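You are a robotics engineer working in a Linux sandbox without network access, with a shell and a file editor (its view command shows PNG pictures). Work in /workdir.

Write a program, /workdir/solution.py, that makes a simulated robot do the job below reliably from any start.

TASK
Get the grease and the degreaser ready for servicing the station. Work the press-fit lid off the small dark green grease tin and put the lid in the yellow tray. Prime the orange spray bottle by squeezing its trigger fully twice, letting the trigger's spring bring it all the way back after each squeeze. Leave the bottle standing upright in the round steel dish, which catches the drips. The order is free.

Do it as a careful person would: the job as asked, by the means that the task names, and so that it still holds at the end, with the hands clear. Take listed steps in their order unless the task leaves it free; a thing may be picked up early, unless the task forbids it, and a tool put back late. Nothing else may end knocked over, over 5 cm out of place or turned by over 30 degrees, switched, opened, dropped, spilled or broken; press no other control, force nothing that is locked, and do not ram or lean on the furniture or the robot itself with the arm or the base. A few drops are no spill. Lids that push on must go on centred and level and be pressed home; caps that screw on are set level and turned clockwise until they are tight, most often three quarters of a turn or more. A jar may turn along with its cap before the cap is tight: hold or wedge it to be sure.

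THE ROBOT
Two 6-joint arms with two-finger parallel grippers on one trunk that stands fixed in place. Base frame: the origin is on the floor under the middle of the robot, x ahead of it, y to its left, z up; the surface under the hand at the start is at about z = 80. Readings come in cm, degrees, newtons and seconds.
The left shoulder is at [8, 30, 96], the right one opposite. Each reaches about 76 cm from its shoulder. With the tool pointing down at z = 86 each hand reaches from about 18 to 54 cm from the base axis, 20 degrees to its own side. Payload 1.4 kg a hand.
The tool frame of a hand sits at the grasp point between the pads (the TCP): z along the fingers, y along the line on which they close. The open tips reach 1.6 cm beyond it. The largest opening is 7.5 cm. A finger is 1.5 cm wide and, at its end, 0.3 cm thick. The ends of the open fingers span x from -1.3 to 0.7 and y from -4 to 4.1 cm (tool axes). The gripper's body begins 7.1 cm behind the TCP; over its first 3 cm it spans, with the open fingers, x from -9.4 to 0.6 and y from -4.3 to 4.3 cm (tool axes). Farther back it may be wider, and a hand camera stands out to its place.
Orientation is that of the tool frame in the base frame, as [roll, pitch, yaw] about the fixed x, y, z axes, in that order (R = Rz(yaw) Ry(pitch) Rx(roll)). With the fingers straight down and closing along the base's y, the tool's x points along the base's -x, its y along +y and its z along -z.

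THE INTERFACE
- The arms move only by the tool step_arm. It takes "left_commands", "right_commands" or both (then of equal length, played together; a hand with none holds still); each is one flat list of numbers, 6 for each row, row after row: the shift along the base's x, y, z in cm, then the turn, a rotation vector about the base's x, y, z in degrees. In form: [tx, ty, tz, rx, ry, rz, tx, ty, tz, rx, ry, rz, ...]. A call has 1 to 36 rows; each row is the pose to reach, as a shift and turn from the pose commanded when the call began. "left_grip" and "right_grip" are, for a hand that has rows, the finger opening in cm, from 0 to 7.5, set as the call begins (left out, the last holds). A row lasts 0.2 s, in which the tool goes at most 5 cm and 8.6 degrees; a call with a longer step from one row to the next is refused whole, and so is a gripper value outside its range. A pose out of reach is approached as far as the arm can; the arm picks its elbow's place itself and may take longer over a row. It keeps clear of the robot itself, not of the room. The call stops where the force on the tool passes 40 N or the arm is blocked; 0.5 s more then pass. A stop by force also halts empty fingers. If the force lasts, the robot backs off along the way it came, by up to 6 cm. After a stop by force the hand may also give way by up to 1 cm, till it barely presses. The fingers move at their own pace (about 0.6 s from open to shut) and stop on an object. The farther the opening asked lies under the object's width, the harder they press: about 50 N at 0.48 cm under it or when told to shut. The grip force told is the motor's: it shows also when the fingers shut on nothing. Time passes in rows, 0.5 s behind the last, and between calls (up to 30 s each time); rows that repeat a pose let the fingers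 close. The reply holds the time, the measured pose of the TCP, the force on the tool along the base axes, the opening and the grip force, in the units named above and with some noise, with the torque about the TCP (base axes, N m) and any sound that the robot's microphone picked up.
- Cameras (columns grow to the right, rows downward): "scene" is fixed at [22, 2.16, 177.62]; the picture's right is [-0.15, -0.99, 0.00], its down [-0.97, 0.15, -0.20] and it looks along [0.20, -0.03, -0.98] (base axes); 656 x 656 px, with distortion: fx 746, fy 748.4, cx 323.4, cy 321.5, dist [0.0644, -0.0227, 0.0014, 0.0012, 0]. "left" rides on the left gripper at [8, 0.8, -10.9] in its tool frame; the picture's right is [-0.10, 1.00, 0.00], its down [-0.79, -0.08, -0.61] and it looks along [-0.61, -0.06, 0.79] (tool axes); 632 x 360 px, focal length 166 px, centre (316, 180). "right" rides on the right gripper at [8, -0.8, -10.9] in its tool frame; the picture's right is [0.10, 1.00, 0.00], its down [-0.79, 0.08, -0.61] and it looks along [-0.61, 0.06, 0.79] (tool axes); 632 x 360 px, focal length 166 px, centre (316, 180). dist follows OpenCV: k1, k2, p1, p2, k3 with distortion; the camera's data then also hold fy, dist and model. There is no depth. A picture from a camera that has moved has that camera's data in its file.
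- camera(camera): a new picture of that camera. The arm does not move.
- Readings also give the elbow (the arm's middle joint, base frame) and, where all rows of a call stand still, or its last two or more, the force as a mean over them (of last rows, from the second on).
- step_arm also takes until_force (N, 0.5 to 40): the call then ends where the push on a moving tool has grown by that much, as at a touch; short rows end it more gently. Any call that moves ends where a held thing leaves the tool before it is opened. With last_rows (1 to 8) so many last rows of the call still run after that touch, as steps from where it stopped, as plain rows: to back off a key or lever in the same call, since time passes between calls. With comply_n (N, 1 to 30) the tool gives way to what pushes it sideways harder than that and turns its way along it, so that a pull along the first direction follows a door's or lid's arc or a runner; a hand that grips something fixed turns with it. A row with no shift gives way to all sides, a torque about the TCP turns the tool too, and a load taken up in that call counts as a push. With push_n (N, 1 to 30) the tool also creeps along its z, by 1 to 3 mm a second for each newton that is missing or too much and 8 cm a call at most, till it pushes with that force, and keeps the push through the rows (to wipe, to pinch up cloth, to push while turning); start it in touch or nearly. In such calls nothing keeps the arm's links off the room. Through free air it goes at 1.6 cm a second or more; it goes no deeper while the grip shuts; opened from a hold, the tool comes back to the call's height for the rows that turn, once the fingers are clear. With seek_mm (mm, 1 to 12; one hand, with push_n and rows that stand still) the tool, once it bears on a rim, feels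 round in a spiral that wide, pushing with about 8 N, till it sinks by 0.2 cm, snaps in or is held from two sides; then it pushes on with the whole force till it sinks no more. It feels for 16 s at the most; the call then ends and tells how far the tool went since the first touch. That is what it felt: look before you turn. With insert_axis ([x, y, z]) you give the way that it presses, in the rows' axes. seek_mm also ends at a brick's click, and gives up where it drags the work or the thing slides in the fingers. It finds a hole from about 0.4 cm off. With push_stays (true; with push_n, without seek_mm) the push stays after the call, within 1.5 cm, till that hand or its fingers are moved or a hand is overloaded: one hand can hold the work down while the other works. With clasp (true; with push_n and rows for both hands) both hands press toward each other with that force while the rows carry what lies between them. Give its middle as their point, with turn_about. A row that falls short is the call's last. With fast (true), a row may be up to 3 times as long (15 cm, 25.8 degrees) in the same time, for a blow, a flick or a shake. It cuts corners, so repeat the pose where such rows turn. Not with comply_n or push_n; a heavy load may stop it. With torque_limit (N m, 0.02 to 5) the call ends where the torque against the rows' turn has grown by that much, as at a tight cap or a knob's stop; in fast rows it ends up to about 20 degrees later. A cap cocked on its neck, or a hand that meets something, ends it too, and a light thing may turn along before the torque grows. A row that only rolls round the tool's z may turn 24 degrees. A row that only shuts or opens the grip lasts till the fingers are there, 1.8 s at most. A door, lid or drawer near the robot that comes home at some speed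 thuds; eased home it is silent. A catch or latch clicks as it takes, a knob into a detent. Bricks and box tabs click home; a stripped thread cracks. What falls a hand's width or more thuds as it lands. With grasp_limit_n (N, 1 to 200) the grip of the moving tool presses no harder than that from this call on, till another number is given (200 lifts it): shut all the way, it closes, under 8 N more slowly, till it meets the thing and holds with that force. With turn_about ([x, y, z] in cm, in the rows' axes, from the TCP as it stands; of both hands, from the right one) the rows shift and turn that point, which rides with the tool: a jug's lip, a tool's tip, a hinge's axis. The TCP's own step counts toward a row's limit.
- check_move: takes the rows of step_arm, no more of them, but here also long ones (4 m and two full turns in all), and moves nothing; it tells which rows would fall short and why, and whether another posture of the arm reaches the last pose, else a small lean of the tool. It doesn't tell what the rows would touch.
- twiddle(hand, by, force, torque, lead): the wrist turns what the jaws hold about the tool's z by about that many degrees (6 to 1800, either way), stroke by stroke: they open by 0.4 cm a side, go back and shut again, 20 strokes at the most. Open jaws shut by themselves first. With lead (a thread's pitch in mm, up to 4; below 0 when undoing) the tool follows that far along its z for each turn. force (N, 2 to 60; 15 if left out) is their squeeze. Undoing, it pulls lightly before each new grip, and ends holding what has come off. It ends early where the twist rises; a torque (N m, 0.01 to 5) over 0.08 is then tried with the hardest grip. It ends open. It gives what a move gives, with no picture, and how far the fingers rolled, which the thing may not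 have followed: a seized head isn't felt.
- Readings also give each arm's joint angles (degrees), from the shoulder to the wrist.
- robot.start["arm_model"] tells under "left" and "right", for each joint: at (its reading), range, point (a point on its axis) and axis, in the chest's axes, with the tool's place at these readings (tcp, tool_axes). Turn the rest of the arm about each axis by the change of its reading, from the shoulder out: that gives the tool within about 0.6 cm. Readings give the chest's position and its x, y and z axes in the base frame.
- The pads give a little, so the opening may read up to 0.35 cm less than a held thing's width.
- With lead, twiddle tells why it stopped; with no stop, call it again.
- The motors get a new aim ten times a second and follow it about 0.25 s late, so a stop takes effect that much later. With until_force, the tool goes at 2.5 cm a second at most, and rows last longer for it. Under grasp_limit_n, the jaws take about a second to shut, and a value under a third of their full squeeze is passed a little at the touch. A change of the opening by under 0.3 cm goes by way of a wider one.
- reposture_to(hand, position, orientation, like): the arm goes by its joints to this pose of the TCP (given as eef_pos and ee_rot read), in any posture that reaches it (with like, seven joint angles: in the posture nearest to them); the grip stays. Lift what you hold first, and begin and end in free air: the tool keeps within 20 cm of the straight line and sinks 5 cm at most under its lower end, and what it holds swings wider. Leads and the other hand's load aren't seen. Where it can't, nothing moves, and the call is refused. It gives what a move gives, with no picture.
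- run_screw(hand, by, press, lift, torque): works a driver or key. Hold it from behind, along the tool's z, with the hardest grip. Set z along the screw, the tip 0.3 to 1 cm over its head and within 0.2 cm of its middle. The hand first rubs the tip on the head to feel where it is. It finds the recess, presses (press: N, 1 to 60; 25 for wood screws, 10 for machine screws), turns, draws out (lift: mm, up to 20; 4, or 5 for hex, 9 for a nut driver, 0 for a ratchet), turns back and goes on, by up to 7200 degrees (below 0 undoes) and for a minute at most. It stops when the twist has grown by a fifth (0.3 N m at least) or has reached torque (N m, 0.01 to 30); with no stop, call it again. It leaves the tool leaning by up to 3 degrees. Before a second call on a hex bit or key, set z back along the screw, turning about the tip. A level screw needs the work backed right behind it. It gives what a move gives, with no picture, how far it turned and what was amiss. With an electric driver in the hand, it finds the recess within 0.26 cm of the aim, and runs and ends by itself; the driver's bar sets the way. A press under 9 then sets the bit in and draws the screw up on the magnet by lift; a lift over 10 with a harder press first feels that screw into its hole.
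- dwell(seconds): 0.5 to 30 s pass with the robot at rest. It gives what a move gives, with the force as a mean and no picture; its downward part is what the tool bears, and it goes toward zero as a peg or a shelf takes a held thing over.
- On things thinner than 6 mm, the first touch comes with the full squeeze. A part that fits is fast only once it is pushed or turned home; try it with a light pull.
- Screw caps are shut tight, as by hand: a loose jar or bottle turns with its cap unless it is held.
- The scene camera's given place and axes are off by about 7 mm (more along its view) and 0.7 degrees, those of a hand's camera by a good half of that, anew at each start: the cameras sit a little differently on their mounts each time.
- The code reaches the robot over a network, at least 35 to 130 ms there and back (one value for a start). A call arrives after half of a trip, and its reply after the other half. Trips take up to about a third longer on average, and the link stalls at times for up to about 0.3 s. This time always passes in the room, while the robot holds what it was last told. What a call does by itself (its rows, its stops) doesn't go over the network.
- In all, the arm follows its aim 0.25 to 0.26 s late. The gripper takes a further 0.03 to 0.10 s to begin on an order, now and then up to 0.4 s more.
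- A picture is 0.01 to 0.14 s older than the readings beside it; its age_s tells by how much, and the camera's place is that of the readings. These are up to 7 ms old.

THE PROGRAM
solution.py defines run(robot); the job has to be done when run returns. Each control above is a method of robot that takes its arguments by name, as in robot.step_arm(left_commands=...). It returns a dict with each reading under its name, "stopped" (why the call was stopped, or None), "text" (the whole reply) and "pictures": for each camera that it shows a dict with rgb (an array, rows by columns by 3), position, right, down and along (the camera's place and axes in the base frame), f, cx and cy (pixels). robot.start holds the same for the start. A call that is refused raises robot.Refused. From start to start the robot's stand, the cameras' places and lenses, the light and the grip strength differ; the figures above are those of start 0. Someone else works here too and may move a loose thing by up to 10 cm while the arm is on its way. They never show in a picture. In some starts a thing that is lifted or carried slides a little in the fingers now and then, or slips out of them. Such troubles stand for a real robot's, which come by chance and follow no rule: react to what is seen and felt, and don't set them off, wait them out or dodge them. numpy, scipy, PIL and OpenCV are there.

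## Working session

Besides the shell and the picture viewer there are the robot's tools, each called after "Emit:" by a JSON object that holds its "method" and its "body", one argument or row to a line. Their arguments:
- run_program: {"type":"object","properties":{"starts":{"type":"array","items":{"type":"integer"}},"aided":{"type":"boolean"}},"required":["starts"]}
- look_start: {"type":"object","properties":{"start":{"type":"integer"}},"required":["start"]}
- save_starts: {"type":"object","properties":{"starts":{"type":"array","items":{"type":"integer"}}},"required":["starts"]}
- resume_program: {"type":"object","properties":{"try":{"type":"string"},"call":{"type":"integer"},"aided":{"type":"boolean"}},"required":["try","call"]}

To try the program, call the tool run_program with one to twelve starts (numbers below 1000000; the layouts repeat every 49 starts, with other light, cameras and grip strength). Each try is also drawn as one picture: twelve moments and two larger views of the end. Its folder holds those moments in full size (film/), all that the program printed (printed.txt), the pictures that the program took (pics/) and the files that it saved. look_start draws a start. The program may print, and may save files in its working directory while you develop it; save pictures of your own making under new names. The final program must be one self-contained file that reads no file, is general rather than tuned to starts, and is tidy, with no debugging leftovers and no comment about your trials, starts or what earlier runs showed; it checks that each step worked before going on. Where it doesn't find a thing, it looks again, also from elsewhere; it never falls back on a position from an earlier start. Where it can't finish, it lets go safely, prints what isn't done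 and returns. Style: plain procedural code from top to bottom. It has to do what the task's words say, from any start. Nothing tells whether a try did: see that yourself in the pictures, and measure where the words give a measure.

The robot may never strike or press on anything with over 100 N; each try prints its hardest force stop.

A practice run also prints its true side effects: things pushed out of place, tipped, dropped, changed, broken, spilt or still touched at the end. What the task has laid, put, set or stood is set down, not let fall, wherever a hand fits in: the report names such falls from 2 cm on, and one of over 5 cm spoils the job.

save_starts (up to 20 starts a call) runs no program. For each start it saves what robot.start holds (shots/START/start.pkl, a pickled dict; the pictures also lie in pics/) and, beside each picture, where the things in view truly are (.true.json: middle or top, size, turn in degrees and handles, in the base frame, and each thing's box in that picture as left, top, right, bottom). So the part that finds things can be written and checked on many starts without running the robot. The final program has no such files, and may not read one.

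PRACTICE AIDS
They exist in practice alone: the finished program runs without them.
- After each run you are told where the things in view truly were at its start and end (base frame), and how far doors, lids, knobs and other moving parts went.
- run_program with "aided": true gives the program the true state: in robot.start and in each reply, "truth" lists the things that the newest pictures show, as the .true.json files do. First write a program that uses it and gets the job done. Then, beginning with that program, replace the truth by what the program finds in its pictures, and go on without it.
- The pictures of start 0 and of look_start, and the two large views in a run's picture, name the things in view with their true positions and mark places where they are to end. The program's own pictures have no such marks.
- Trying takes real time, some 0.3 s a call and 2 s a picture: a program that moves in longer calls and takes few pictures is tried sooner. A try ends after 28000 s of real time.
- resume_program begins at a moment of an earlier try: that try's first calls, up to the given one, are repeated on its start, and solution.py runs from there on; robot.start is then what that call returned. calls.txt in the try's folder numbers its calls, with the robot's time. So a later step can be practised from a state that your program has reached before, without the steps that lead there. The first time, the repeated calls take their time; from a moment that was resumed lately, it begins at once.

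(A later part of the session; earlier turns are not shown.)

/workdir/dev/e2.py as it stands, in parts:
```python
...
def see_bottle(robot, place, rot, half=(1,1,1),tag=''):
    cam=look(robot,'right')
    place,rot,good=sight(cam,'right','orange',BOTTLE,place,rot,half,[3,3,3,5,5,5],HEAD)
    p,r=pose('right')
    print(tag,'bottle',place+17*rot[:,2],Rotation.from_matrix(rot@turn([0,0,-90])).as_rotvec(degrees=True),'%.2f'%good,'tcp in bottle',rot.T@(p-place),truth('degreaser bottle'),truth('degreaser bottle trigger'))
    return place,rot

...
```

```bash
cd /workdir/runs/004_start0 && sed "s/'centre'://g; s/{//g; s/}//g; s/'//g; s/tcp in bottle/tcp/; s/  */ /g" printed.txt | head -90
```

```text
calib left [ 0.12 0.79 -0.35] 0.9878048780487805
calib right [0.19 0.11 0.04] 0.9390243902439024
[44.88 -6.57 80. ] 92.0 [ 47.75 -23.25 80. ] 0.81159663
 r t 7.5 p [35.81, -7.05, 95.81] F [-0.7, -4.4, 3.1] T [-0.04, 0.07, 0.04] w 7.5 0.0 q [59, 8, 155, -73, 147, 1] 
 bottle [45.98 -4.79 95.85] [-5.04 0.61 1.89] 0.97 tcp [-1.9 10.24 16.66] [45.2, -4.2, 91.2], yaw: -90.0, tilt: 0 [45.2, -1.1, 98.0], now: -0.0
 settle [-0.22 0.08 0.35] [-0.86 0.27 0.28]
 settle [ 0.03 -0.06 -0.28] [ 0.61 -0.14 -0.01]
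 settle [ 0.04 0.01 -0.3 ] [ 0.39 -0.26 0.1 ]
 settle [ 0.11 0.14 -0.15] [ 0.41 -0.14 -0.41]
 r t 11.0 p [42.09, -4.85, 94.95] F [-0.4, 2.4, -5.2] T [0.08, -0.03, -0.06] w 4.72 0.1 q [52, 19, 142, -70, 140, -4] 
 bottle [46.26 -4.94 96.2 ] [-5. 1.52 3.48] 0.97 tcp [ 0.45 4.12 15.67] [45.2, -4.2, 91.2], yaw: -90.0, tilt: 0 [45.2, -1.1, 98.0], now: -0.0
 settle [-0.09 -0.02 0.01] [0.1 0.06 0.28]
 r t 12.2 p [43.55, -5.18, 95.49] F [0.2, 1.6, -4.0] T [-0.02, 0.01, -0.05] w 4.72 0.1 q [49, 18, 140, -66, 136, -3] 
 settle [-0.05 -0.09 0.51] [-0.39 0.15 0.08]
 settle [-0. 0.01 -0.03] [-0.06 -0.14 -0.21]
 r t 14.1 p [45.74, -5.03, 95.38] F [-2.7, -1.4, 1.5] T [-0.02, 0.02, -0.08] w 4.72 0.0 q [46, 20, 137, -64, 133, -3] 
 bottle [46.77 -5.1 96.17] [-4.9 3.49 4.1 ] 0.81 tcp [ 0.21 0.97 16.16] [45.6, -4.2, 91.3], yaw: -88.0, tilt: 2 [45.7, -1.1, 98.1], now: -0.0
grip r t 16.6 p [45.78, -5.07, 95.37] F [-2.1, -2.1, 0.7] T [0.05, -0.02, 0.03] w 3.26 29.9 q [46, 20, 137, -65, 133, -3] 
 bottle [46.73 -4.96 96.16] [-5.42 3.93 5.57] 0.84 tcp [ 0.06 0.9 16.15] [45.5, -4.1, 91.3], yaw: -88.0, tilt: 2 [45.5, -1.0, 98.0], now: -0.0
lift r t 18.5 p [45.17, -5.6, 97.91] F [-0.9, -1.4, -9.9] T [0.12, -0.11, -0.1] w 3.26 29.5 q [46, 11, 133, -42, 132, -3] 
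lift bottle [46.22 -5.4 98.61] [-10.68 9.78 7.12] 0.87 tcp [ 0.07 0.92 16.12] [44.3, -5.1, 93.5], yaw: -87.0, tilt: 10 [45.0, -1.3, 99.9], now: -0.0
over r t 21.1 p [48.97, -21.31, 101.59] F [5.2, 2.9, -6.3] T [-0.06, -0.09, -0.08] w 3.26 29.7 q [17, -5, 143, -43, 104, -1] 
over bottle [ 49.99 -21.25 102.35] [-2.45 7.11 5.82] 0.91 tcp [ 0.08 0.92 16.12] [48.5, -20.2, 97.4], yaw: -88.0, tilt: 5 [49.0, -17.3, 104.2], now: -0.0
 settle [-0.11 0.14 0.43] [-0.79 -0.19 -0.38]
 settle [-0.06 0.01 -0.14] [-0.04 -0.15 -0.49]
 settle [-0.07 -0.03 -0.14] [ 0.06 -0.17 -0.09]
 settle [-0.05 -0.04 -0.13] [ 0.06 -0.16 -0.09]
over r t 24.4 p [48.6, -21.79, 100.74] F [-0.8, -0.9, -5.1] T [0.01, 0.02, 0.0] w 3.26 29.8 q [16, -3, 147, -53, 103, -5] 
over bottle [ 49.59 -21.67 101.55] [-5.42 4.03 6.76] 0.84 tcp [ 0.07 0.94 16.12] [48.3, -20.9, 96.5], yaw: -87.0, tilt: 2 [48.4, -17.7, 103.3], now: -0.0
 r t 26.0 p [48.58, -21.8, 98.1] F [-1.5, 0.2, 1.1] T [-0.02, 0.2, 0.01] w 3.26 29.4 q [16, 3, 150, -61, 103, -5] 
 bottle [ 49.54 -21.69 98.93] [-5.28 3.63 6.45] 0.87 tcp [ 0.07 0.91 16.11] [48.3, -20.9, 94.0], yaw: -87.0, tilt: 2 [48.4, -17.7, 100.7], now: -0.0
 r t 27.7 p [48.65, -21.77, 97.58] F [0.4, 0.3, -1.7] T [-0.01, 0.11, 0.0] w 3.26 29.5 q [16, 4, 151, -64, 103, -5] 
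 bottle [ 49.64 -21.65 98.42] [-5.33 3.49 6.49] 0.81 tcp [ 0.07 0.94 16.1 ] [48.4, -20.9, 93.4], yaw: -87.0, tilt: 2 [48.4, -17.7, 100.2], now: -0.0
 r t 29.4 p [48.56, -21.79, 97.02] F [0.7, -0.1, -2.6] T [0.02, 0.13, -0.04] w 3.26 30.2 q [16, 6, 151, -66, 103, -5] 
 bottle [ 49.53 -21.68 97.85] [-5.27 3.47 6.61] 0.88 tcp [ 0.07 0.92 16.11] [48.4, -20.9, 92.9], yaw: -87.0, tilt: 2 [48.4, -17.7, 99.6], now: -0.0
 r t 31.1 p [48.7, -21.76, 96.8] F [0.5, 0.0, -2.3] T [-0.01, 0.17, -0.02] w 3.26 30.4 q [16, 7, 152, -68, 103, -5] 
 bottle [ 49.72 -21.64 97.64] [-5.18 3.14 7.38] 0.87 tcp [ 0.08 0.98 16.1 ] [48.6, -20.9, 92.7], yaw: -88.0, tilt: 1 [48.5, -17.7, 99.4], now: -0.0
 r t 32.8 p [48.8, -21.69, 96.74] F [-1.1, 0.4, -1.4] T [0.02, 0.15, 0.0] w 3.26 30.2 q [16, 9, 152, -71, 103, -5] 
 bottle [ 49.74 -21.58 97.6 ] [-4.9 1.75 6.34] 0.86 tcp [ 0.07 0.92 16.11] [48.7, -20.8, 92.7], yaw: -88.0, tilt: 1 [48.5, -17.7, 99.4], now: -0.0
 r t 34.4 p [48.87, -21.71, 96.68] F [-0.2, 0.5, -0.3] T [-0.04, 0.2, -0.02] w 3.26 29.7 q [16, 10, 152, -74, 103, -5] 
 bottle [ 49.76 -21.62 97.55] [-4.73 1.43 5.82] 0.87 tcp [ 0.07 0.87 16.1 ] [48.8, -20.8, 92.7], yaw: -87.0, tilt: 1 [48.6, -17.7, 99.4], now: -0.0
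 r t 36.1 p [49.02, -21.73, 96.65] F [0.8, -0.4, 0.0] T [-0.04, 0.11, -0.02] w 3.26 30.1 q [16, 12, 152, -77, 103, -5] 
 bottle [ 49.91 -21.63 97.53] [-4.63 1.93 5.13] 0.83 tcp [ 0.05 0.86 16.08] [48.9, -20.8, 92.7], yaw: -88.0, tilt: 0 [48.7, -17.7, 99.4], now: -0.0
 r t 37.7 p [49.06, -21.72, 96.61] F [-0.2, 0.1, 1.1] T [0.0, 0.2, -0.01] w 3.26 29.4 q [16, 13, 152, -79, 103, -5] 
 bottle [ 49.92 -21.63 97.52] [-4.44 1.96 4.83] 0.84 tcp [ 0.05 0.83 16.06] [48.9, -20.9, 92.6], yaw: -88.0, tilt: 0 [48.8, -17.8, 99.4], now: -0.0
open r t 39.6 p [49.12, -21.7, 96.79] F [0.4, -0.6, -0.3] T [0.01, 0.11, 0.0] w 4.73 0.1 q [16, 14, 152, -81, 103, -5] 
 bottle [ 49.77 -21.98 97.58] [-4.34 1.66 6.69] 0.70 tcp [ 0.41 0.59 16.21] [48.8, -21.2, 92.6], yaw: -84.0, tilt: 0 [48.5, -18.1, 99.4], now: -0.0
 r t 41.2 p [44.53, -21.87, 98.09] F [4.0, 0.4, -3.1] T [0.01, 0.07, 0.05] w 4.79 0.0 q [19, 7, 163, -88, 105, -5] 
 bottle [ 49.74 -21.99 97.37] [-4.62 2.28 8.71] 0.96 tcp [ 0.86 5.16 17.55] [48.7, -21.2, 92.6], yaw: -84.0, tilt: 0 [48.4, -18.2, 99.4], now: -0.0
 settle [-0.3 -0.02 -0.25] [0.32 0.45 0.49]
 settle [-0.05 -0.03 0.11] [0.21 0.13 0.1 ]
 r t 43.2 p [46.47, -21.03, 96.81] F [-0.1, 0.6, -3.1] T [0.0, -0.09, -0.06] w 7.47 0.2 q [16, 1, 156, -64, 98, -4] 
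 bottle [ 49.8 -22.07 97.47] [-4.37 2.54 9.65] 0.89 tcp [ 1.64 3.07 16.3 ] [48.7, -21.2, 92.6], yaw: -84.0, tilt: 0 [48.4, -18.2, 99.4], now: -0.0
 settle [-0.05 -0.02 0.47] [-0.27 0.51 0.14]
 settle [ 0.05 0.01 -0.11] [-0.07 -0.25 -0.24]
 r t 45.4 p [49.07, -20.71, 96.58] F [-2.7, 0.5, 1.3] T [-0.03, 0.02, -0.09] w 7.47 0.0 q [14, 6, 150, -63, 94, -4] 
 bottle [ 50.37 -22.1 97.56] [-4.42 4.43 11.52] 0.72 tcp [ 1.69 0.92 16.06] [49.1, -21.2, 92.7], yaw: -82.0, tilt: 2 [48.9, -18.2, 99.5], now: -0.0
6 r t 48.5 p [49.09, -20.84, 96.4] F [-2.1, -0.7, 0.7] T [-0.01, -0.04, -0.06] w 6.2 7.2 q [14, 6, 150, -62, 95, -4] 
 bottle [ 50.01 -22.08 97.53] [-4.16 2.87 12.93] 0.86 tcp [ 1.48 0.55 15.93] [48.9, -21.3, 92.7], yaw: -79.0, tilt: 1 [48.4, -18.3, 99.4], now: 2.0
12 r t 50.7 p [49.12, -20.88, 96.37] F [-2.2, 0.5, 0.3] T [-0.09, -0.06, -0.06] w 6.04 7.9 q [14, 6, 150, -62, 95, -4] 
 bottle [ 50.06 -22.04 97.51] [-4.11 2.76 8.87] 0.79 tcp [ 1.36 0.69 15.91] [48.9, -21.3, 92.7], yaw: -79.0, tilt: 1 [48.4, -18.5, 99.4], now: 4.7
20 r t 52.9 p [49.16, -21.01, 96.37] F [-2.6, -0.8, -0.1] T [-0.08, -0.09, 0.01] w 5.29 19.5 q [14, 6, 150, -62, 95, -4] [heard: click]
 bottle [ 49.96 -21.8 97.48] [-3.9 2.61 8.45] 0.90 tcp [ 0.97 0.62 15.92] [48.9, -21.1, 92.7], yaw: -79.0, tilt: 1 [48.5, -18.9, 99.4], now: 20.0
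30 r t 54.9 p [49.16, -21.0, 96.36] F [-2.4, -0.4, 1.9] T [-0.08, 0.03, -0.02] w 5.24 29.2 q [14, 6, 150, -62, 95, -4] 
 bottle [ 49.94 -21.8 97.47] [-3.93 2.51 8.63] 0.89 tcp [ 0.98 0.59 15.92] [48.9, -21.1, 92.7], yaw: -79.0, tilt: 1 [48.5, -18.9, 99.4], now: 20.0
200 r t 57.0 p [49.17, -21.02, 96.36] F [-1.4, -0.8, 0.8] T [-0.12, 0.07, -0.01] w 5.24 48.9 q [14, 6, 150, -62, 95, -4] 
 bottle [ 49.98 -21.81 97.46] [-3.95 2.7 9.2 ] 0.90 tcp [ 0.98 0.61 15.93] [48.9, -21.1, 92.7], yaw: -79.0, tilt: 1 [48.5, -18.9, 99.4], now: 20.0
open r t 59.3 p [49.12, -20.75, 96.35] F [-1.2, -0.8, 0.8] T [-0.01, 0.0, 0.02] w 7.49 0.0 q [14, 6, 150, -62, 94, -4] 
 bottle [ 49.62 -22.18 97.6 ] [-4.34 1.56 21.4 ] 0.77 tcp [ 1.59 -0.11 15.86] [48.4, -21.5, 92.6], yaw: -69.0, tilt: 0 [47.3, -18.6, 99.4], now: -0.0
200 r t 62.8 p [49.17, -21.0, 96.3] F [-1.1, 0.4, 1.0] T [-0.17, 0.0, -0.06] w 5.29 29.2 q [14, 7, 150, -62, 95, -5] [heard: click]
 bottle [ 49.47 -21.89 97.5 ] [-3.28 0.47 11.16] 0.87 tcp [ 1. 0.11 15.85] [48.3, -21.2, 92.6], yaw: -66.0, tilt: 0 [47.4, -19.1, 99.4], now: 20.0
open r t 65.1 p [49.13, -20.77, 96.38] F [-0.9, -0.5, 1.1] T [-0.05, 0.04, -0.01] w 7.47 0.1 q [14, 7, 150, -62, 94, -4] 
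 bottle [ 49.56 -22.12 97.59] [-3.78 0.94 17.05] 0.72 tcp [ 1.49 -0.02 15.88] [48.3, -21.4, 92.6], yaw: -65.0, tilt: 0 [47.0, -18.6, 99.4], now: -0.0
 r t 67.0 p [40.68, -22.14, 97.58] F [3.1, -0.5, -1.5] T [-0.02, -0.07, 0.06] w 7.47 0.0 q [16, -16, 167, -58, 96, -4] 
 bottle [ 49.36 -22.04 97.28] [-3.92 -0.07 19.13] 0.89 tcp [ 2.73 8.23 17.41] [48.3, -21.4, 92.6], yaw: -65.0, tilt: 0 [47.0, -18.7, 99.4], now: -0.0
```

View /workdir/runs/004_start0/film.png

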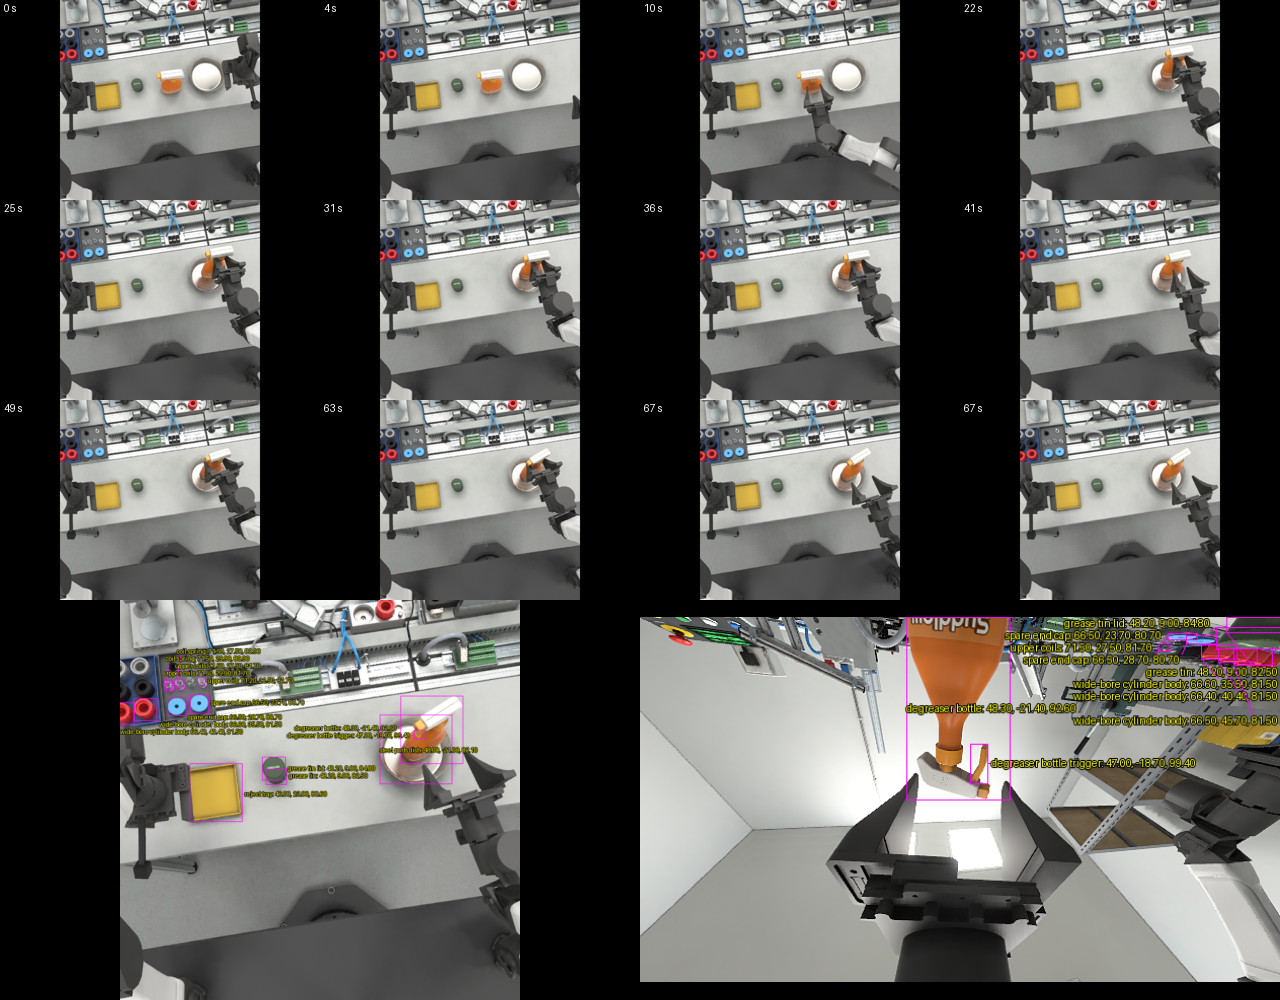

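```bash
cd /workdir; ls; ls dev runs; cat dev/a_vision.py
```

```text
dev
m0.png
m1.png
pics
runs
shots
solution.py
start0
summ.py
z.png
z2.png
dev:
a_vision.py
b_arm.py
e1.py
e2.py
fing.py
kin.py
lib0.py
models.py
scene.py
t_bot.py
ut.py
vis.py

runs:
003_start0
004_start0
import cv2
import numpy as np
from scipy.ndimage import map_coordinates
from scipy.optimize import least_squares
from scipy.spatial.transform import Rotation

def turn(v):
    return Rotation.from_rotvec(np.asarray(v,float), degrees=True).as_matrix()

def project(cam, points):
    rel = np.asarray(points, float) - cam["position"]
    depth = np.maximum(rel @ cam["along"], 0.5)
    x, y = rel @ cam["right"] / depth, rel @ cam["down"] / depth
    if "dist" in cam:
        k1, k2, p1, p2, k3 = cam["dist"]
        r2 = np.minimum(x * x + y * y, 1.0)
        gain = 1 + r2 * (k1 + r2 * (k2 + r2 * k3))
        x, y = (x * gain + 2 * p1 * x * y + p2 * (r2 + 2 * x * x),
                y * gain + 2 * p2 * x * y + p1 * (r2 + 2 * y * y))
    return np.stack([x * cam["f"] + cam["cx"] - 0.5, y * cam.get("fy", cam["f"]) + cam["cy"] - 0.5], -1)

def sample(image, pixels):
    return cv2.remap(image, pixels[..., 0].astype("f4"), pixels[..., 1].astype("f4"), cv2.INTER_LINEAR)

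def edge_offsets(cam, mask, pixels, normals, reach):
    """Distance along each normal to the nearest place where the mask ends (NaN where it does not)."""
    steps = np.arange(-reach - 2, reach + 2.01, 0.5)
    track = pixels[:, None] + steps[:, None] * normals[:, None]
    inside = sample(mask.astype("f4"), track) > 0.5
    ends = inside[:, 3:-5] & inside[:, 1:-7] & ~inside[:, 4:-4] & ~inside[:, 7:-1]
    middles = steps[3:-5] + 0.25
    coarse = middles[np.argmin(np.where(ends, np.abs(middles), 99), 1)]
    fine = coarse[:, None] + np.arange(-2.25, 2.3, 0.5)
    colours = sample(cam["rgb"].astype("f4"), pixels[:, None] + fine[..., None] * normals[:, None])
    change = np.linalg.norm(np.diff(colours, axis=1), axis=2) ** 2 + 1e-6
    offsets = (change * (fine[:, 1:] - 0.25)).sum(1) / change.sum(1)
    return np.where(ends.any(1), offsets, np.nan)


def ring(z, radius, other=None, squareness=2.0):
    angle = np.linspace(0, 2 * np.pi, 32, endpoint=False)
    c, s = np.cos(angle), np.sin(angle)
    size = (np.abs(c) ** squareness + np.abs(s) ** squareness) ** (-1 / squareness)
    return np.c_[radius * c * size, (other or radius) * s * size, np.full(32, z)]

def solid(*rings):
    return np.vstack([ring(*r) for r in rings])

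def slab(profile, half_width):
    return np.array([[x, y, z] for x, z in profile for y in (-half_width, half_width)], float)

def hull_of(cam, points):
    return cv2.convexHull(project(cam, points).astype("f4"))[:, 0]

def depth_inside(hull, pixels):
    """How far each pixel lies inside a convex outline (below zero outside)."""
    edge = np.roll(hull, -1, 0) - hull
    inward = np.c_[-edge[:, 1], edge[:, 0]] / (np.linalg.norm(edge, axis=1, keepdims=True) + 1e-9)
    return ((pixels[:, None] - hull) * inward).sum(2).min(1)

def outline(cam, parts, place, rot, covers=()):
    """Model points on the visible outline of a union of convex parts, their pixels and outward normals."""
    hulls = [hull_of(cam, part @ rot.T + place) for part in parts]
    covers = [hull_of(cam, cover) for cover in covers]
    height, width = cam["rgb"].shape[:2]
    found = []
    for k, part in enumerate(parts):
        pixels = project(cam, part @ rot.T + place)
        order = cv2.convexHull(pixels.astype("f4"), returnPoints=False)[:, 0]
        after = np.roll(order, -1)
        edge = pixels[after] - pixels[order]
        length = np.linalg.norm(edge, axis=1) + 1e-9
        run = np.r_[0, np.cumsum(length)]
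        marks = np.linspace(0, run[-1], int(np.clip(run[-1] / 2, 8, 200)), endpoint=False)
        side = np.searchsorted(run, marks, "right") - 1
        share = ((marks - run[side]) / length[side])[:, None]
        points = part[order[side]] * (1 - share) + part[after[side]] * share
        normals = np.c_[edge[side, 1], -edge[side, 0]] / length[side, None]
        pixels = project(cam, points @ rot.T + place)
        seen = (pixels > 3).all(1) & (pixels < [width - 4, height - 4]).all(1)
        for hull in hulls[:k] + hulls[k + 1:]:
            seen &= depth_inside(hull, pixels + 0.7 * normals) < 0
        for hull in covers:
            seen &= depth_inside(hull, pixels) < -2
        found.append(np.c_[points, pixels, normals, np.full(len(points), k)][seen])
    found = np.vstack(found)
    return found[:, :3], found[:, 3:5], found[:, 5:7], found[:, 7].astype(int)

def fit_outline(cam, mask, parts, place, rot, spread, covers=(), own=(), reaches=(12, 8, 5, 3, 2)):
    """Move a model till its outline lies on the mask's edge; gives place, turn and the share that fits."""
    change, spread = np.zeros(6), np.asarray(spread, float)
    for reach in reaches:
        at, turned = place + change[:3], turn(change[3:]) @ rot
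        points, pixels, normals, _ = outline(cam, parts, at, turned, list(covers) + [o @ turned.T + at for o in own])
        if len(points) < 12:
            return place, rot, 0.0
        offsets = edge_offsets(cam, mask, pixels, normals, reach)
        hit = np.isfinite(offsets)
        if hit.sum() < 10:
            return place, rot, 0.0
        points, normals, edge = points[hit], normals[hit], (pixels + normals * offsets[:, None])[hit]
        def misfit(c):
            gaps = ((project(cam, points @ (turn(c[3:]) @ rot).T + place + c[:3]) - edge) * normals).sum(1)
            soft = reach / 4
            return np.r_[soft * np.sign(gaps) * np.sqrt(np.log1p((gaps / soft) ** 2)), 1.5 * c / spread]
        result = least_squares(misfit, change, x_scale=np.minimum(spread, [1, 1, 1, 5, 5, 5]), max_nfev=15)
        change = result.x
    good = (np.abs(result.fun[:-6]) < 0.7).sum() / len(hit)
    return place + change[:3], turn(change[3:]) @ rot, good

def colour_mask(cam, name):
    rgb = cv2.GaussianBlur(cam["rgb"], (0, 0), 0.7).astype("f4")
    grey = rgb[::4, ::4].reshape(-1, 3)
    grey = grey[(grey.min(1) > 0.7 * grey.max(1)) & (grey.max(1) < 245) & (grey.max(1) > 40)]
    rgb /= np.median(grey / grey.mean(1, keepdims=True), axis=0).astype("f4")
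    hue, sat, val = cv2.split(cv2.cvtColor(rgb / 255, cv2.COLOR_RGB2HSV))
    if name == "orange":
        return (hue > 10) & (hue < 41) & (sat > (0.2 if "dist" in cam else 0.4)) & (val > 0.2)
    if name == "yellow":
        return (hue > 41) & (hue < 65) & (sat > 0.4) & (val > 0.2)
    return (hue > 80) & (hue < 165) & (sat * val > 0.018) & (sat > 0.06)

BENCH=80.0
BOTTLE = [solid((0.1, 3.8, 2.25, 2.55), (0.6, 4.11, 2.6, 2.55), (7.8, 4.11, 2.6, 2.55), (8.65, 3.88, 2.35, 2.55), (14.0, 1.31)),
          solid((13.8, 1.31), (16.6, 1.31)), solid((16.4, 1.6), (18.25, 1.6)), solid((18.0, 0.95), (20.0, 0.95)),
          slab([(4.4, 20.77), (5.75, 20.77), (5.75, 22.16), (4.4, 22.16)], 0.75),
          slab([(3.2, 20.3), (3.9, 20.3), (4.65, 17.45), (3.95, 17.45)], 0.55),
          slab([(4.65, 17.45), (3.95, 17.45), (3.73, 15.55), (4.33, 15.55)], 0.55)]
HEAD = [slab([(-1.5, 19.8), (1.3, 19.8), (4.4, 20.5), (4.4, 22.5), (-1.5, 22.5)], 1.2),
        slab([(-1.5, 19.8), (-1.5, 22.5), (-2.8, 22), (-3.9, 19.2), (-3.2, 18.9)], 1.2)]
TIN=[solid((0,2.25),(5,2.25)),solid((4.3,2.35),(5.2,2.35))]
TRAY=[slab([(-5.6,0),(5.6,0),(5.6,1.2),(-5.6,1.2)],5.6)]

def grid(half, step):
    axes = [np.arange(-int(h / step), int(h / step) + 1) * step for h in half]
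    return np.stack(np.meshgrid(*axes, indexing="ij"), -1).reshape(-1, len(half))

def search(cam, mask, parts, place, rot, half, step, own=()):
    """Try a grid of shifts; gives the place where the model's outline best parts mask from background."""
    points, _, normals, part = outline(cam, parts, place, rot, [o @ rot.T + place for o in own])
    if len(points) < 12:
        return 0.0, place
    pick = np.linspace(0, len(points) - 1, 90).astype(int)
    points = points[pick] @ rot.T + place
    across = 0.5 * normals[pick] @ np.array([cam["right"], cam["down"]])
    scale = cam["f"] / max((points.mean(0) - cam["position"]) @ cam["along"], 5)
    soft = cv2.GaussianBlur(mask.astype("f4"), (0, 0), 0.4 * step * scale)
    shifts = grid(half, step)[:, None]
    score = (sample(soft, project(cam, points - across + shifts)) - sample(soft, project(cam, points + across + shifts))).mean(1)
    return score.max(), place + shifts[score.argmax(), 0]

def on_level(cam, pixel, z):
    point = np.array([45.0, 0.0, z])
    for _ in range(8):
        at = project(cam, point + np.array([[0, 0, 0], [1, 0, 0], [0, 1, 0]]))
        point[:2] += np.clip(np.linalg.solve((at[1:] - at[0]).T, pixel - at[0]), -25, 25)
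    return point

def find_coloured(cam, colour, parts, yaws, own=()):
    mask = cv2.morphologyEx(colour_mask(cam, colour).astype("u1"), cv2.MORPH_CLOSE, np.ones((5, 5), "u1"))
    count, _, stats, middles = cv2.connectedComponentsWithStats(mask)
    best = (0.0, None, 0.0)
    for k in range(1, count):
        place = on_level(cam, middles[k], BENCH + parts[0][:, 2].mean())
        place[2] = BENCH
        area = stats[k, 4] / cv2.contourArea(hull_of(cam, parts[0] + place))
        if not (0.3 < area < 2.5 and 25 < place[0] < 75 and abs(place[1]) < 48):
            continue
        _, place, yaw = max((search(cam, mask, parts, place, turn([0, 0, yaw]), (3, 3, 0), 0.6, own) + (yaw,) for yaw in yaws), key=lambda s: s[0])
        near = [yaw] if len(yaws) == 1 else yaw + np.arange(-10, 10.1, 2)
        found = max((search(cam, mask, parts, place, turn([0, 0, yaw]), (0.8, 0.8, 0), 0.2, own) + (yaw,) for yaw in near), key=lambda s: s[0])
        best = max(best, found, key=lambda s: s[0])
    return best

def top_view(cam, z):
    """The picture redrawn on a level at 4 px a cm; rows run along x from 20 and columns along y from -56."""
    x, y = np.meshgrid(20 + np.arange(256) / 4, -56 + np.arange(448) / 4, indexing="ij")
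    return sample(cv2.GaussianBlur(cam["rgb"], (0, 0), 0.6), project(cam, np.stack([x, y, np.full_like(x, z)], -1))).astype("f4")

def find_dish(cam):
    """The place whose rim and floor circles run best along the picture's edges."""
    dx, dy = np.mgrid[-34:35, -34:35] / 4
    radius, angle = np.hypot(dx, dy), 2 * np.arctan2(dy, dx)
    grey = np.log(cam["rgb"].mean(2, dtype="f4") + 20)
    fine = dict(cam, rgb=grey - cv2.GaussianBlur(grey, (0, 0), 3))
    score = 0
    for height, size in ((4.2, 7.4), (0.2, 6.2)):
        view = top_view(fine, BENCH + height)
        gx, gy = cv2.Sobel(view, -1, 0, 1) / 8, cv2.Sobel(view, -1, 1, 0) / 8
        xx, yy, xy = (cv2.GaussianBlur(g, (0, 0), 0.8) for g in (gx * gx, gy * gy, gx * gy))
        band = np.exp(-((radius - size) / 0.2) ** 2)
        for field, wave in ((xx - yy, np.cos(angle)), (2 * xy, np.sin(angle))):
            score += cv2.filter2D(field / (xx + yy + 0.02 ** 2), -1, band * wave / band.sum()) / 2
    row, column = np.unravel_index(score.argmax(), score.shape)
    return score.max(), np.array([20 + row / 4, -56 + column / 4, BENCH]), 0.0
```

```bash
cd /workdir/dev; cat b_arm.py; echo ------; cat e2.py; echo -----; cat kin.py; echo ----; cat ut.py
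```

```text
import pickle #DBG
np.set_printoptions(precision=2,suppress=True,linewidth=200) #DBG
LOG=[] #DBG
def show(h,tag=''): #DBG
    r=now; print(f"{tag:10s}",h[0],'t',r['time_s'],'p',r[h+'_eef_pos'],'F',r[h+'_force'],'T',r[h+'_torque'],'w',r[h+'_gripper_width'],r[h+'_grip_force'],'q',np.round(np.array(r[h+'_joint angles'])[[0,1,3,4,5,6]]).astype(int).tolist(),r['stopped'] or '',[l for l in r['text'].split('\n') if not l.startswith(('left_','right_','chest','time_s')) and 'joints allow' not in l] or '') #DBG
def truth(name): #DBG
    for x in now.get('truth') or []: #DBG
        if x['name']==name: return {k:v for k,v in x.items() if k in('centre','yaw','tilt','now')} #DBG
UP = np.array([0.0, 0.0, 1.0])
now, mounts = {}, {}

class Trouble(Exception):
    pass

def pose(hand):
    return (np.array(now[hand + "_eef_pos"], float),
            Rotation.from_euler("xyz", now[hand + "_ee_rot"], degrees=True).as_matrix())

def opening(hand):
    return now[hand + "_gripper_width"]

def facing(heading, tilt):
    """Tool axes: fingers tilted up from straight down by tilt, towards heading, closing level."""
    return turn([0, 0, heading]) @ turn([0, -tilt, 0]) @ np.diag([-1.0, 1.0, -1.0])

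def play(robot, hand, rows, grip=None, **options):
    options[hand + "_commands"] = [float(x) for x in np.ravel(rows)]
    if grip is not None:
        options[hand + "_grip"] = float(grip)
    now.update(robot.step_arm(**options))
    if now["stopped"] and "until_force" not in options:
        show(hand,'STOP') #DBG
        raise Trouble(f"the {hand} arm was stopped: {now['stopped']}")

def shift(robot, hand, by, spin=(0, 0, 0), pace=3.5, rest=0, **options):
    step = np.r_[by, spin].astype(float)
    count = int(np.clip(np.ceil(max(np.linalg.norm(by) / pace, np.linalg.norm(spin) / min(7, 3 * pace))), 1, 36 - rest))
    play(robot, hand, np.minimum(np.arange(1, count + rest + 1) / count, 1)[:, None] * step, **options)

def move(robot, hand, place, rot=None, **options):
    here, turned = pose(hand)
    spin = np.zeros(3) if rot is None else Rotation.from_matrix(rot @ turned.T).as_rotvec(degrees=True)
    shift(robot, hand, np.asarray(place) - here, spin, **options)

def settle(robot, hand, place, rot, within=0.15, **options):
    """Move, then make up for what friction and sag have left."""
    for _ in range(4):
        move(robot, hand, place, rot, **options)
        print('   settle',pose(hand)[0]-place,Rotation.from_matrix(rot @ pose(hand)[1].T).as_rotvec(degrees=True)) #DBG
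        if np.linalg.norm(pose(hand)[0] - place) < within:
            break

def grip(robot, hand, width, force=200, rest=3):
    shift(robot, hand, np.zeros(3), grip=width, grasp_limit_n=force, rest=rest)

def hand_camera(hand, rgb, place, rot):
    mount = mounts[hand]
    return dict(mount, rgb=rgb, position=place + rot @ mount["position"],
                **{axis: rot @ mount[axis] for axis in ("right", "down", "along")})

def look(robot, name):
    reply = robot.camera(camera=name)
    if 'truth' in reply: now['truth']=reply['truth'] #DBG
    cam = reply["pictures"][name]
    if name != "scene":
        cam = hand_camera(name, cam["rgb"], *pose(name))
    LOG.append((name,{k:v for k,v in cam.items() if k!='rgb'},{k:v for k,v in now.items() if k not in('pictures','arm_model')},cam['rgb'])) #DBG
    return cam

def finger_edges(width):
    """Points on the fingers' outline in tool axes, each with a second point further out."""
    lines = [((0.6, 0.25, 1.6), (0.6, 0.72, -1.05), 10, 0.15, 0.95, 1), ((0.6, 0.72, -1.05), (0.6, 2.38, -5), 14, 0.05, 0.9, 1),
             ((-0.7, 0.03, 1.6), (-2.1, 0.01, -0.3), 7, 0.1, 1, -1), ((-2.1, 0.01, -0.3), (-5.5, 0.21, -4.3), 7, 0.1, 0.6, -1)]
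    points, along, out = [], [], []
    for side in (-1, 1):
        for a, b, count, first, last, way in lines:
            a, b = (np.array([x, side * (width / 2 + y), z]) for x, y, z in (a, b))
            points += [a + (b - a) * share for share in np.linspace(first, last, count)]
            along += [b - a] * count
            out += [[0, side * way, 0]] * count
        points += [[0.6, side * (width / 2 + y), 1.6] for y in (0.06, 0.1, 0.14)]
        along += [[0, 1, 0]] * 3
        out += [[0, 0, 1]] * 3
    return np.array(points), np.array(along), np.array(out)

def calibrate(hand, picture):
    """Find from the fingers' outline where the hand's camera sits on its mount."""
    place, rot = pose(hand)
    cam = dict(picture, position=rot.T @ (picture["position"] - place),
               **{axis: rot.T @ picture[axis] for axis in ("right", "down", "along")})
    value = cv2.GaussianBlur(cam["rgb"], (0, 0), 0.7).max(2)
    dark = value < 1.5 * np.median(value[280:320, 270:360]) + 12
    points, along, out = finger_edges(opening(hand))
    pixels = project(cam, points)
    normals = (project(cam, points + 0.01 * along) - pixels)[:, ::-1] * [1, -1]
    normals *= np.sign((normals * (project(cam, points + 0.1 * out) - pixels)).sum(1))[:, None] / np.linalg.norm(normals, axis=1)[:, None]
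    shifts = grid((1.4, 1.4, 1.4), 0.15)
    tried, soft = project(cam, points + shifts[:, None]), cv2.GaussianBlur(dark.astype("f4"), (0, 0), 1)
    error = shifts[(sample(soft, tried - 2 * normals) - sample(soft, tried + 2 * normals)).mean(1).argmax()]
    for reach in (3, 2):
        pixels = project(cam, points + error)
        offsets = edge_offsets(cam, dark, pixels, normals, reach)
        hit, edge = np.isfinite(offsets), pixels + normals * offsets[:, None]
        error = least_squares(lambda e: np.r_[((project(cam, points + e) - edge) * normals).sum(1)[hit], e / 2],
                              error, loss="cauchy", f_scale=0.5).x
    mounts[hand] = dict(cam, position=cam["position"] - error)
    print('calib',hand,error,hit.mean()) #DBG
    return hit.mean() > 0.7

def finger_blades(hand):
    """The two fingers as convex bodies in the base frame."""
    place, rot = pose(hand)
    corners = np.array([[0.6, 0, 1.6], [-0.7, 0, 1.6], [0.6, 0.25, 1.6], [0.6, 0, -6.5], [0.6, 2.6, -5], [-7, 0, -6.5], [-7, 2.6, -6.5]])
    return [(corners + [0, opening(hand) / 2, 0]) * [1, side, 1] @ rot.T + place for side in (-1, 1)]

def sight(cam, hand, colour, parts, place, rot, half, spread, own=()):
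    """Find a thing near its expected pose in a hand camera's picture."""
    mask = colour_mask(cam, colour)
    _, place = search(cam, mask, parts, place, rot, half, 0.5, own)
    middle = np.array([0, 0, np.vstack(parts)[:, 2].mean()])
    place, rot, good = fit_outline(cam, mask, [p - middle for p in parts], place + rot @ middle, rot, spread,
                                   finger_blades(hand), [o - middle for o in own])
    return place - rot @ middle, rot, good
------

def bottle_grasp(place, rot, along, height, back):
    way = rot[:, 1] * np.sign(rot[:, 1] @ (place - [6, -30, 0]))
    return place + along * rot[:, 0] + height * rot[:, 2] - back * way, np.c_[-rot[:, 2], np.cross(rot[:, 2], way), way]

def see_bottle(robot, place, rot, half=(1,1,1),tag=''):
    cam=look(robot,'right')
    place,rot,good=sight(cam,'right','orange',BOTTLE,place,rot,half,[3,3,3,5,5,5],HEAD)
    p,r=pose('right')
    print(tag,'bottle',place+17*rot[:,2],Rotation.from_matrix(rot@turn([0,0,-90])).as_rotvec(degrees=True),'%.2f'%good,'tcp in bottle',rot.T@(p-place),truth('degreaser bottle'),truth('degreaser bottle trigger'))
    return place,rot

def run(robot):
  try:
    now.update(robot.start)
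    for h in('left','right'): calibrate(h,robot.start['pictures'][h])
    move(robot,'right',[33,-34,99],facing(0,15))
    move(robot,'right',[33,-34,100],facing(0,80))
    cam=look(robot,'scene')
    _,B,yaw=find_coloured(cam,'orange',BOTTLE,range(0,360,15),HEAD); sc,D,_=find_dish(cam)
    print(B,yaw,D,sc); B0=B.copy()
    Rb=turn([0,0,yaw])
    move(robot,'right',*bottle_grasp(B,Rb,0,16.2,9)); show('right')
    B,Rb=see_bottle(robot,B,Rb,(3,4,3))
    settle(robot,'right',*bottle_grasp(B,Rb,0,16.2,4),grip=4.75); show('right')
    B,Rb=see_bottle(robot,B,Rb)
    settle(robot,'right',*bottle_grasp(B,Rb,0,16.2,2.6),pace=1); show('right')
    settle(robot,'right',*bottle_grasp(B,Rb,0,16.2,0.5),pace=1); show('right')
    B,Rb=see_bottle(robot,B,Rb)
    grip(robot,'right',0,30,rest=5); show('right','grip')
    B,Rb=see_bottle(robot,B,Rb)
    p0,r0=pose('right'); rel=r0.T@(B-p0),r0.T@Rb
    def held(tag):
        p,r=pose('right'); return see_bottle(robot,p+r@rel[0],r@rel[1],tag=tag)
    move(robot,'right',p0+[0,0,7],r0,pace=1.5); show('right','lift'); held('lift')
    move(robot,'right',p0+D-B0+[0,0,7],r0,pace=2); show('right','over'); held('over')
    settle(robot,'right',p0+D-B0+[0,0,5.5],r0,pace=2); show('right','over'); held('over'); look(robot,'scene')
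    shift(robot,'right',[0,0,-3],pace=1); show('right'); held('')
    for k in range(7):
        shift(robot,'right',[0,0,-.6],pace=.3,rest=2); show('right'); B,Rb=held('')
    grip(robot,'right',4.75); show('right','open'); B,Rb=held('')
    p,r=pose('right'); shift(robot,'right',-5*r[:,2],pace=1.5); show('right')
    B,Rb=see_bottle(robot,B,Rb)
    settle(robot,'right',*bottle_grasp(B,Rb,1.52,16.3,3),grip=7.5); show('right')
    B,Rb=see_bottle(robot,B,Rb)
    settle(robot,'right',*bottle_grasp(B,Rb,1.52,16.3,0.5),pace=1); show('right')
    B,Rb=see_bottle(robot,B,Rb)
    for f in (6,12,20,30,200):
        grip(robot,'right',0,f,rest=5); show('right',str(f)); see_bottle(robot,B,Rb)
    grip(robot,'right',7.5,rest=5); show('right','open'); see_bottle(robot,B,Rb)
    grip(robot,'right',0,30,rest=7); show('right',str(f)); see_bottle(robot,B,Rb)
    grip(robot,'right',7.5,rest=5); show('right','open'); see_bottle(robot,B,Rb)
    p,r=pose('right'); shift(robot,'right',-9*r[:,2],pace=2); show('right')
    see_bottle(robot,B,Rb); look(robot,'scene')
  finally:
    pickle.dump(LOG,open('log.pkl','wb'))
-----
import numpy as np, pickle
from scipy.spatial.transform import Rotation as Rot
from scipy.optimize import least_squares
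S=pickle.load(open('/workdir/shots/0/start.pkl','rb'))
M=S['arm_model']; CH=np.array([0,0,96.])
IDX=[0,1,3,4,5,6]
def fk(side,q,links=False):
    m=M[side]; R=np.eye(3); t=np.zeros(3); pts=[]
    for k,i in enumerate(IDX):
        a=np.array(m['axis'][i]); p=np.array(m['point'][i])
        pts.append(R@p+t+CH)
        r=Rot.from_rotvec(a/np.linalg.norm(a)*np.radians(q[k]-m['at'][i])).as_matrix()
        t=t+R@(p-r@p); R=R@r
    P=R@np.array(m['tcp'])+t+CH; T=R@np.array(m['tool_axes']).T
    return (P,T,pts) if links else (P,T)
def ik(side,P,T,q0=None):
    m=M[side]; lo=np.array([m['range'][i][0] for i in IDX]); hi=np.array([m['range'][i][1] for i in IDX])
    def res(q):
        p,t=fk(side,q); return np.r_[p-P,Rot.from_matrix(t@T.T).as_rotvec()*20]
    best=None
    for s in ([q0] if q0 is not None else [[0,26,92,30,90,0],[0,26,92,30,90,90],[0,26,92,30,90,-90]]):
        r=least_squares(res,np.clip(s,lo+1,hi-1),bounds=(lo,hi),max_nfev=40)
        if best is None or r.cost<best.cost: best=r
        if best.cost<1e-4: break
    return best.x,np.sqrt(2*best.cost)
def ori(az,tilt):
    return Rot.from_euler('z',az,degrees=True).as_matrix()@Rot.from_euler('y',-tilt,degrees=True).as_matrix()@np.diag([-1,1,-1.])
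if __name__=='__main__':
    np.set_printoptions(precision=1,suppress=True)
    for side in M:
        m=M[side]; T=np.array(m['tool_axes']).T
        for i in IDX: print(side,i,T.T@(np.array(m['point'][i])-m['tcp']))
    for P in [(45.2,-4,97.5),(55.2,-4,97.5),(50,1,97.5),(45,-9,97.5),(48,-26,98.5),(58,-21,98.5),(38,-26,98.5),(35,-9,97.5)]:
        for tilt in (90,75,60):
            print(P,tilt,*ik('right',np.array(P),ori(0,tilt)))
----
import numpy as np,cv2,pickle
from scipy.spatial.transform import Rotation as Rot
np.set_printoptions(precision=2,suppress=True,linewidth=200)
def proj(c,P):
    P=np.asarray(P,float)-c['position']
    z=P@c['along']; x=P@c['right']/z; y=P@c['down']/z
    if 'dist' in c:
        k1,k2,p1,p2,k3=c['dist']; r2=x*x+y*y; g=1+k1*r2+k2*r2*r2+k3*r2**3
        x,y=x*g+2*p1*x*y+p2*(r2+2*x*x),y*g+p1*(r2+2*y*y)+2*p2*x*y
    return np.stack([x*c['f']+c['cx'],y*c.get('fy',c['f'])+c['cy']],-1)
def pose(r,h): return np.array(r[h+'_eef_pos'],float),Rot.from_euler('xyz',r[h+'_ee_rot'],degrees=True).as_matrix()
def rect(c,O,U,V,ur,vr,s=30,grid=1):
    us=np.arange(*ur,1/s); vs=np.arange(*vr,1/s)[::-1]
    A,B=np.meshgrid(us,vs)
    uv=proj(c,np.array(O)+A[...,None]*np.array(U)+B[...,None]*np.array(V)).astype('f4')
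    im=cv2.remap(c['rgb'],uv[...,0],uv[...,1],cv2.INTER_CUBIC)
    o=im.copy()
    for u in range(int(np.ceil(ur[0])),int(ur[1])+1,grid):
        x=int((u-ur[0])*s); cv2.line(o,(x,0),(x,im.shape[0]),(0,255,255),1); cv2.putText(im,str(u),(x+2,12),0,.4,(255,0,0),1)
    for v in range(int(np.ceil(vr[0])),int(vr[1])+1,grid):
        y=int((vr[1]-v)*s); cv2.line(o,(0,y),(im.shape[1],y),(0,255,255),1); cv2.putText(im,str(v),(2,y-2),0,.4,(255,0,0),1)
    return cv2.addWeighted(im,.8,o,.2,0)
def save(im,n='/workdir/z.png'): cv2.imwrite(n,np.ascontiguousarray(im[...,::-1]))
def load(run):
    import glob
    return pickle.load(open(glob.glob(f'/workdir/runs/{run}*/log.pkl')[0],'rb'))
def pics(L):
    last=None
    for t,r in L:
        if 'time_s' in r: last=r
        for n,c in r.get('pictures',{}).items(): yield t,n,c,last,r
```

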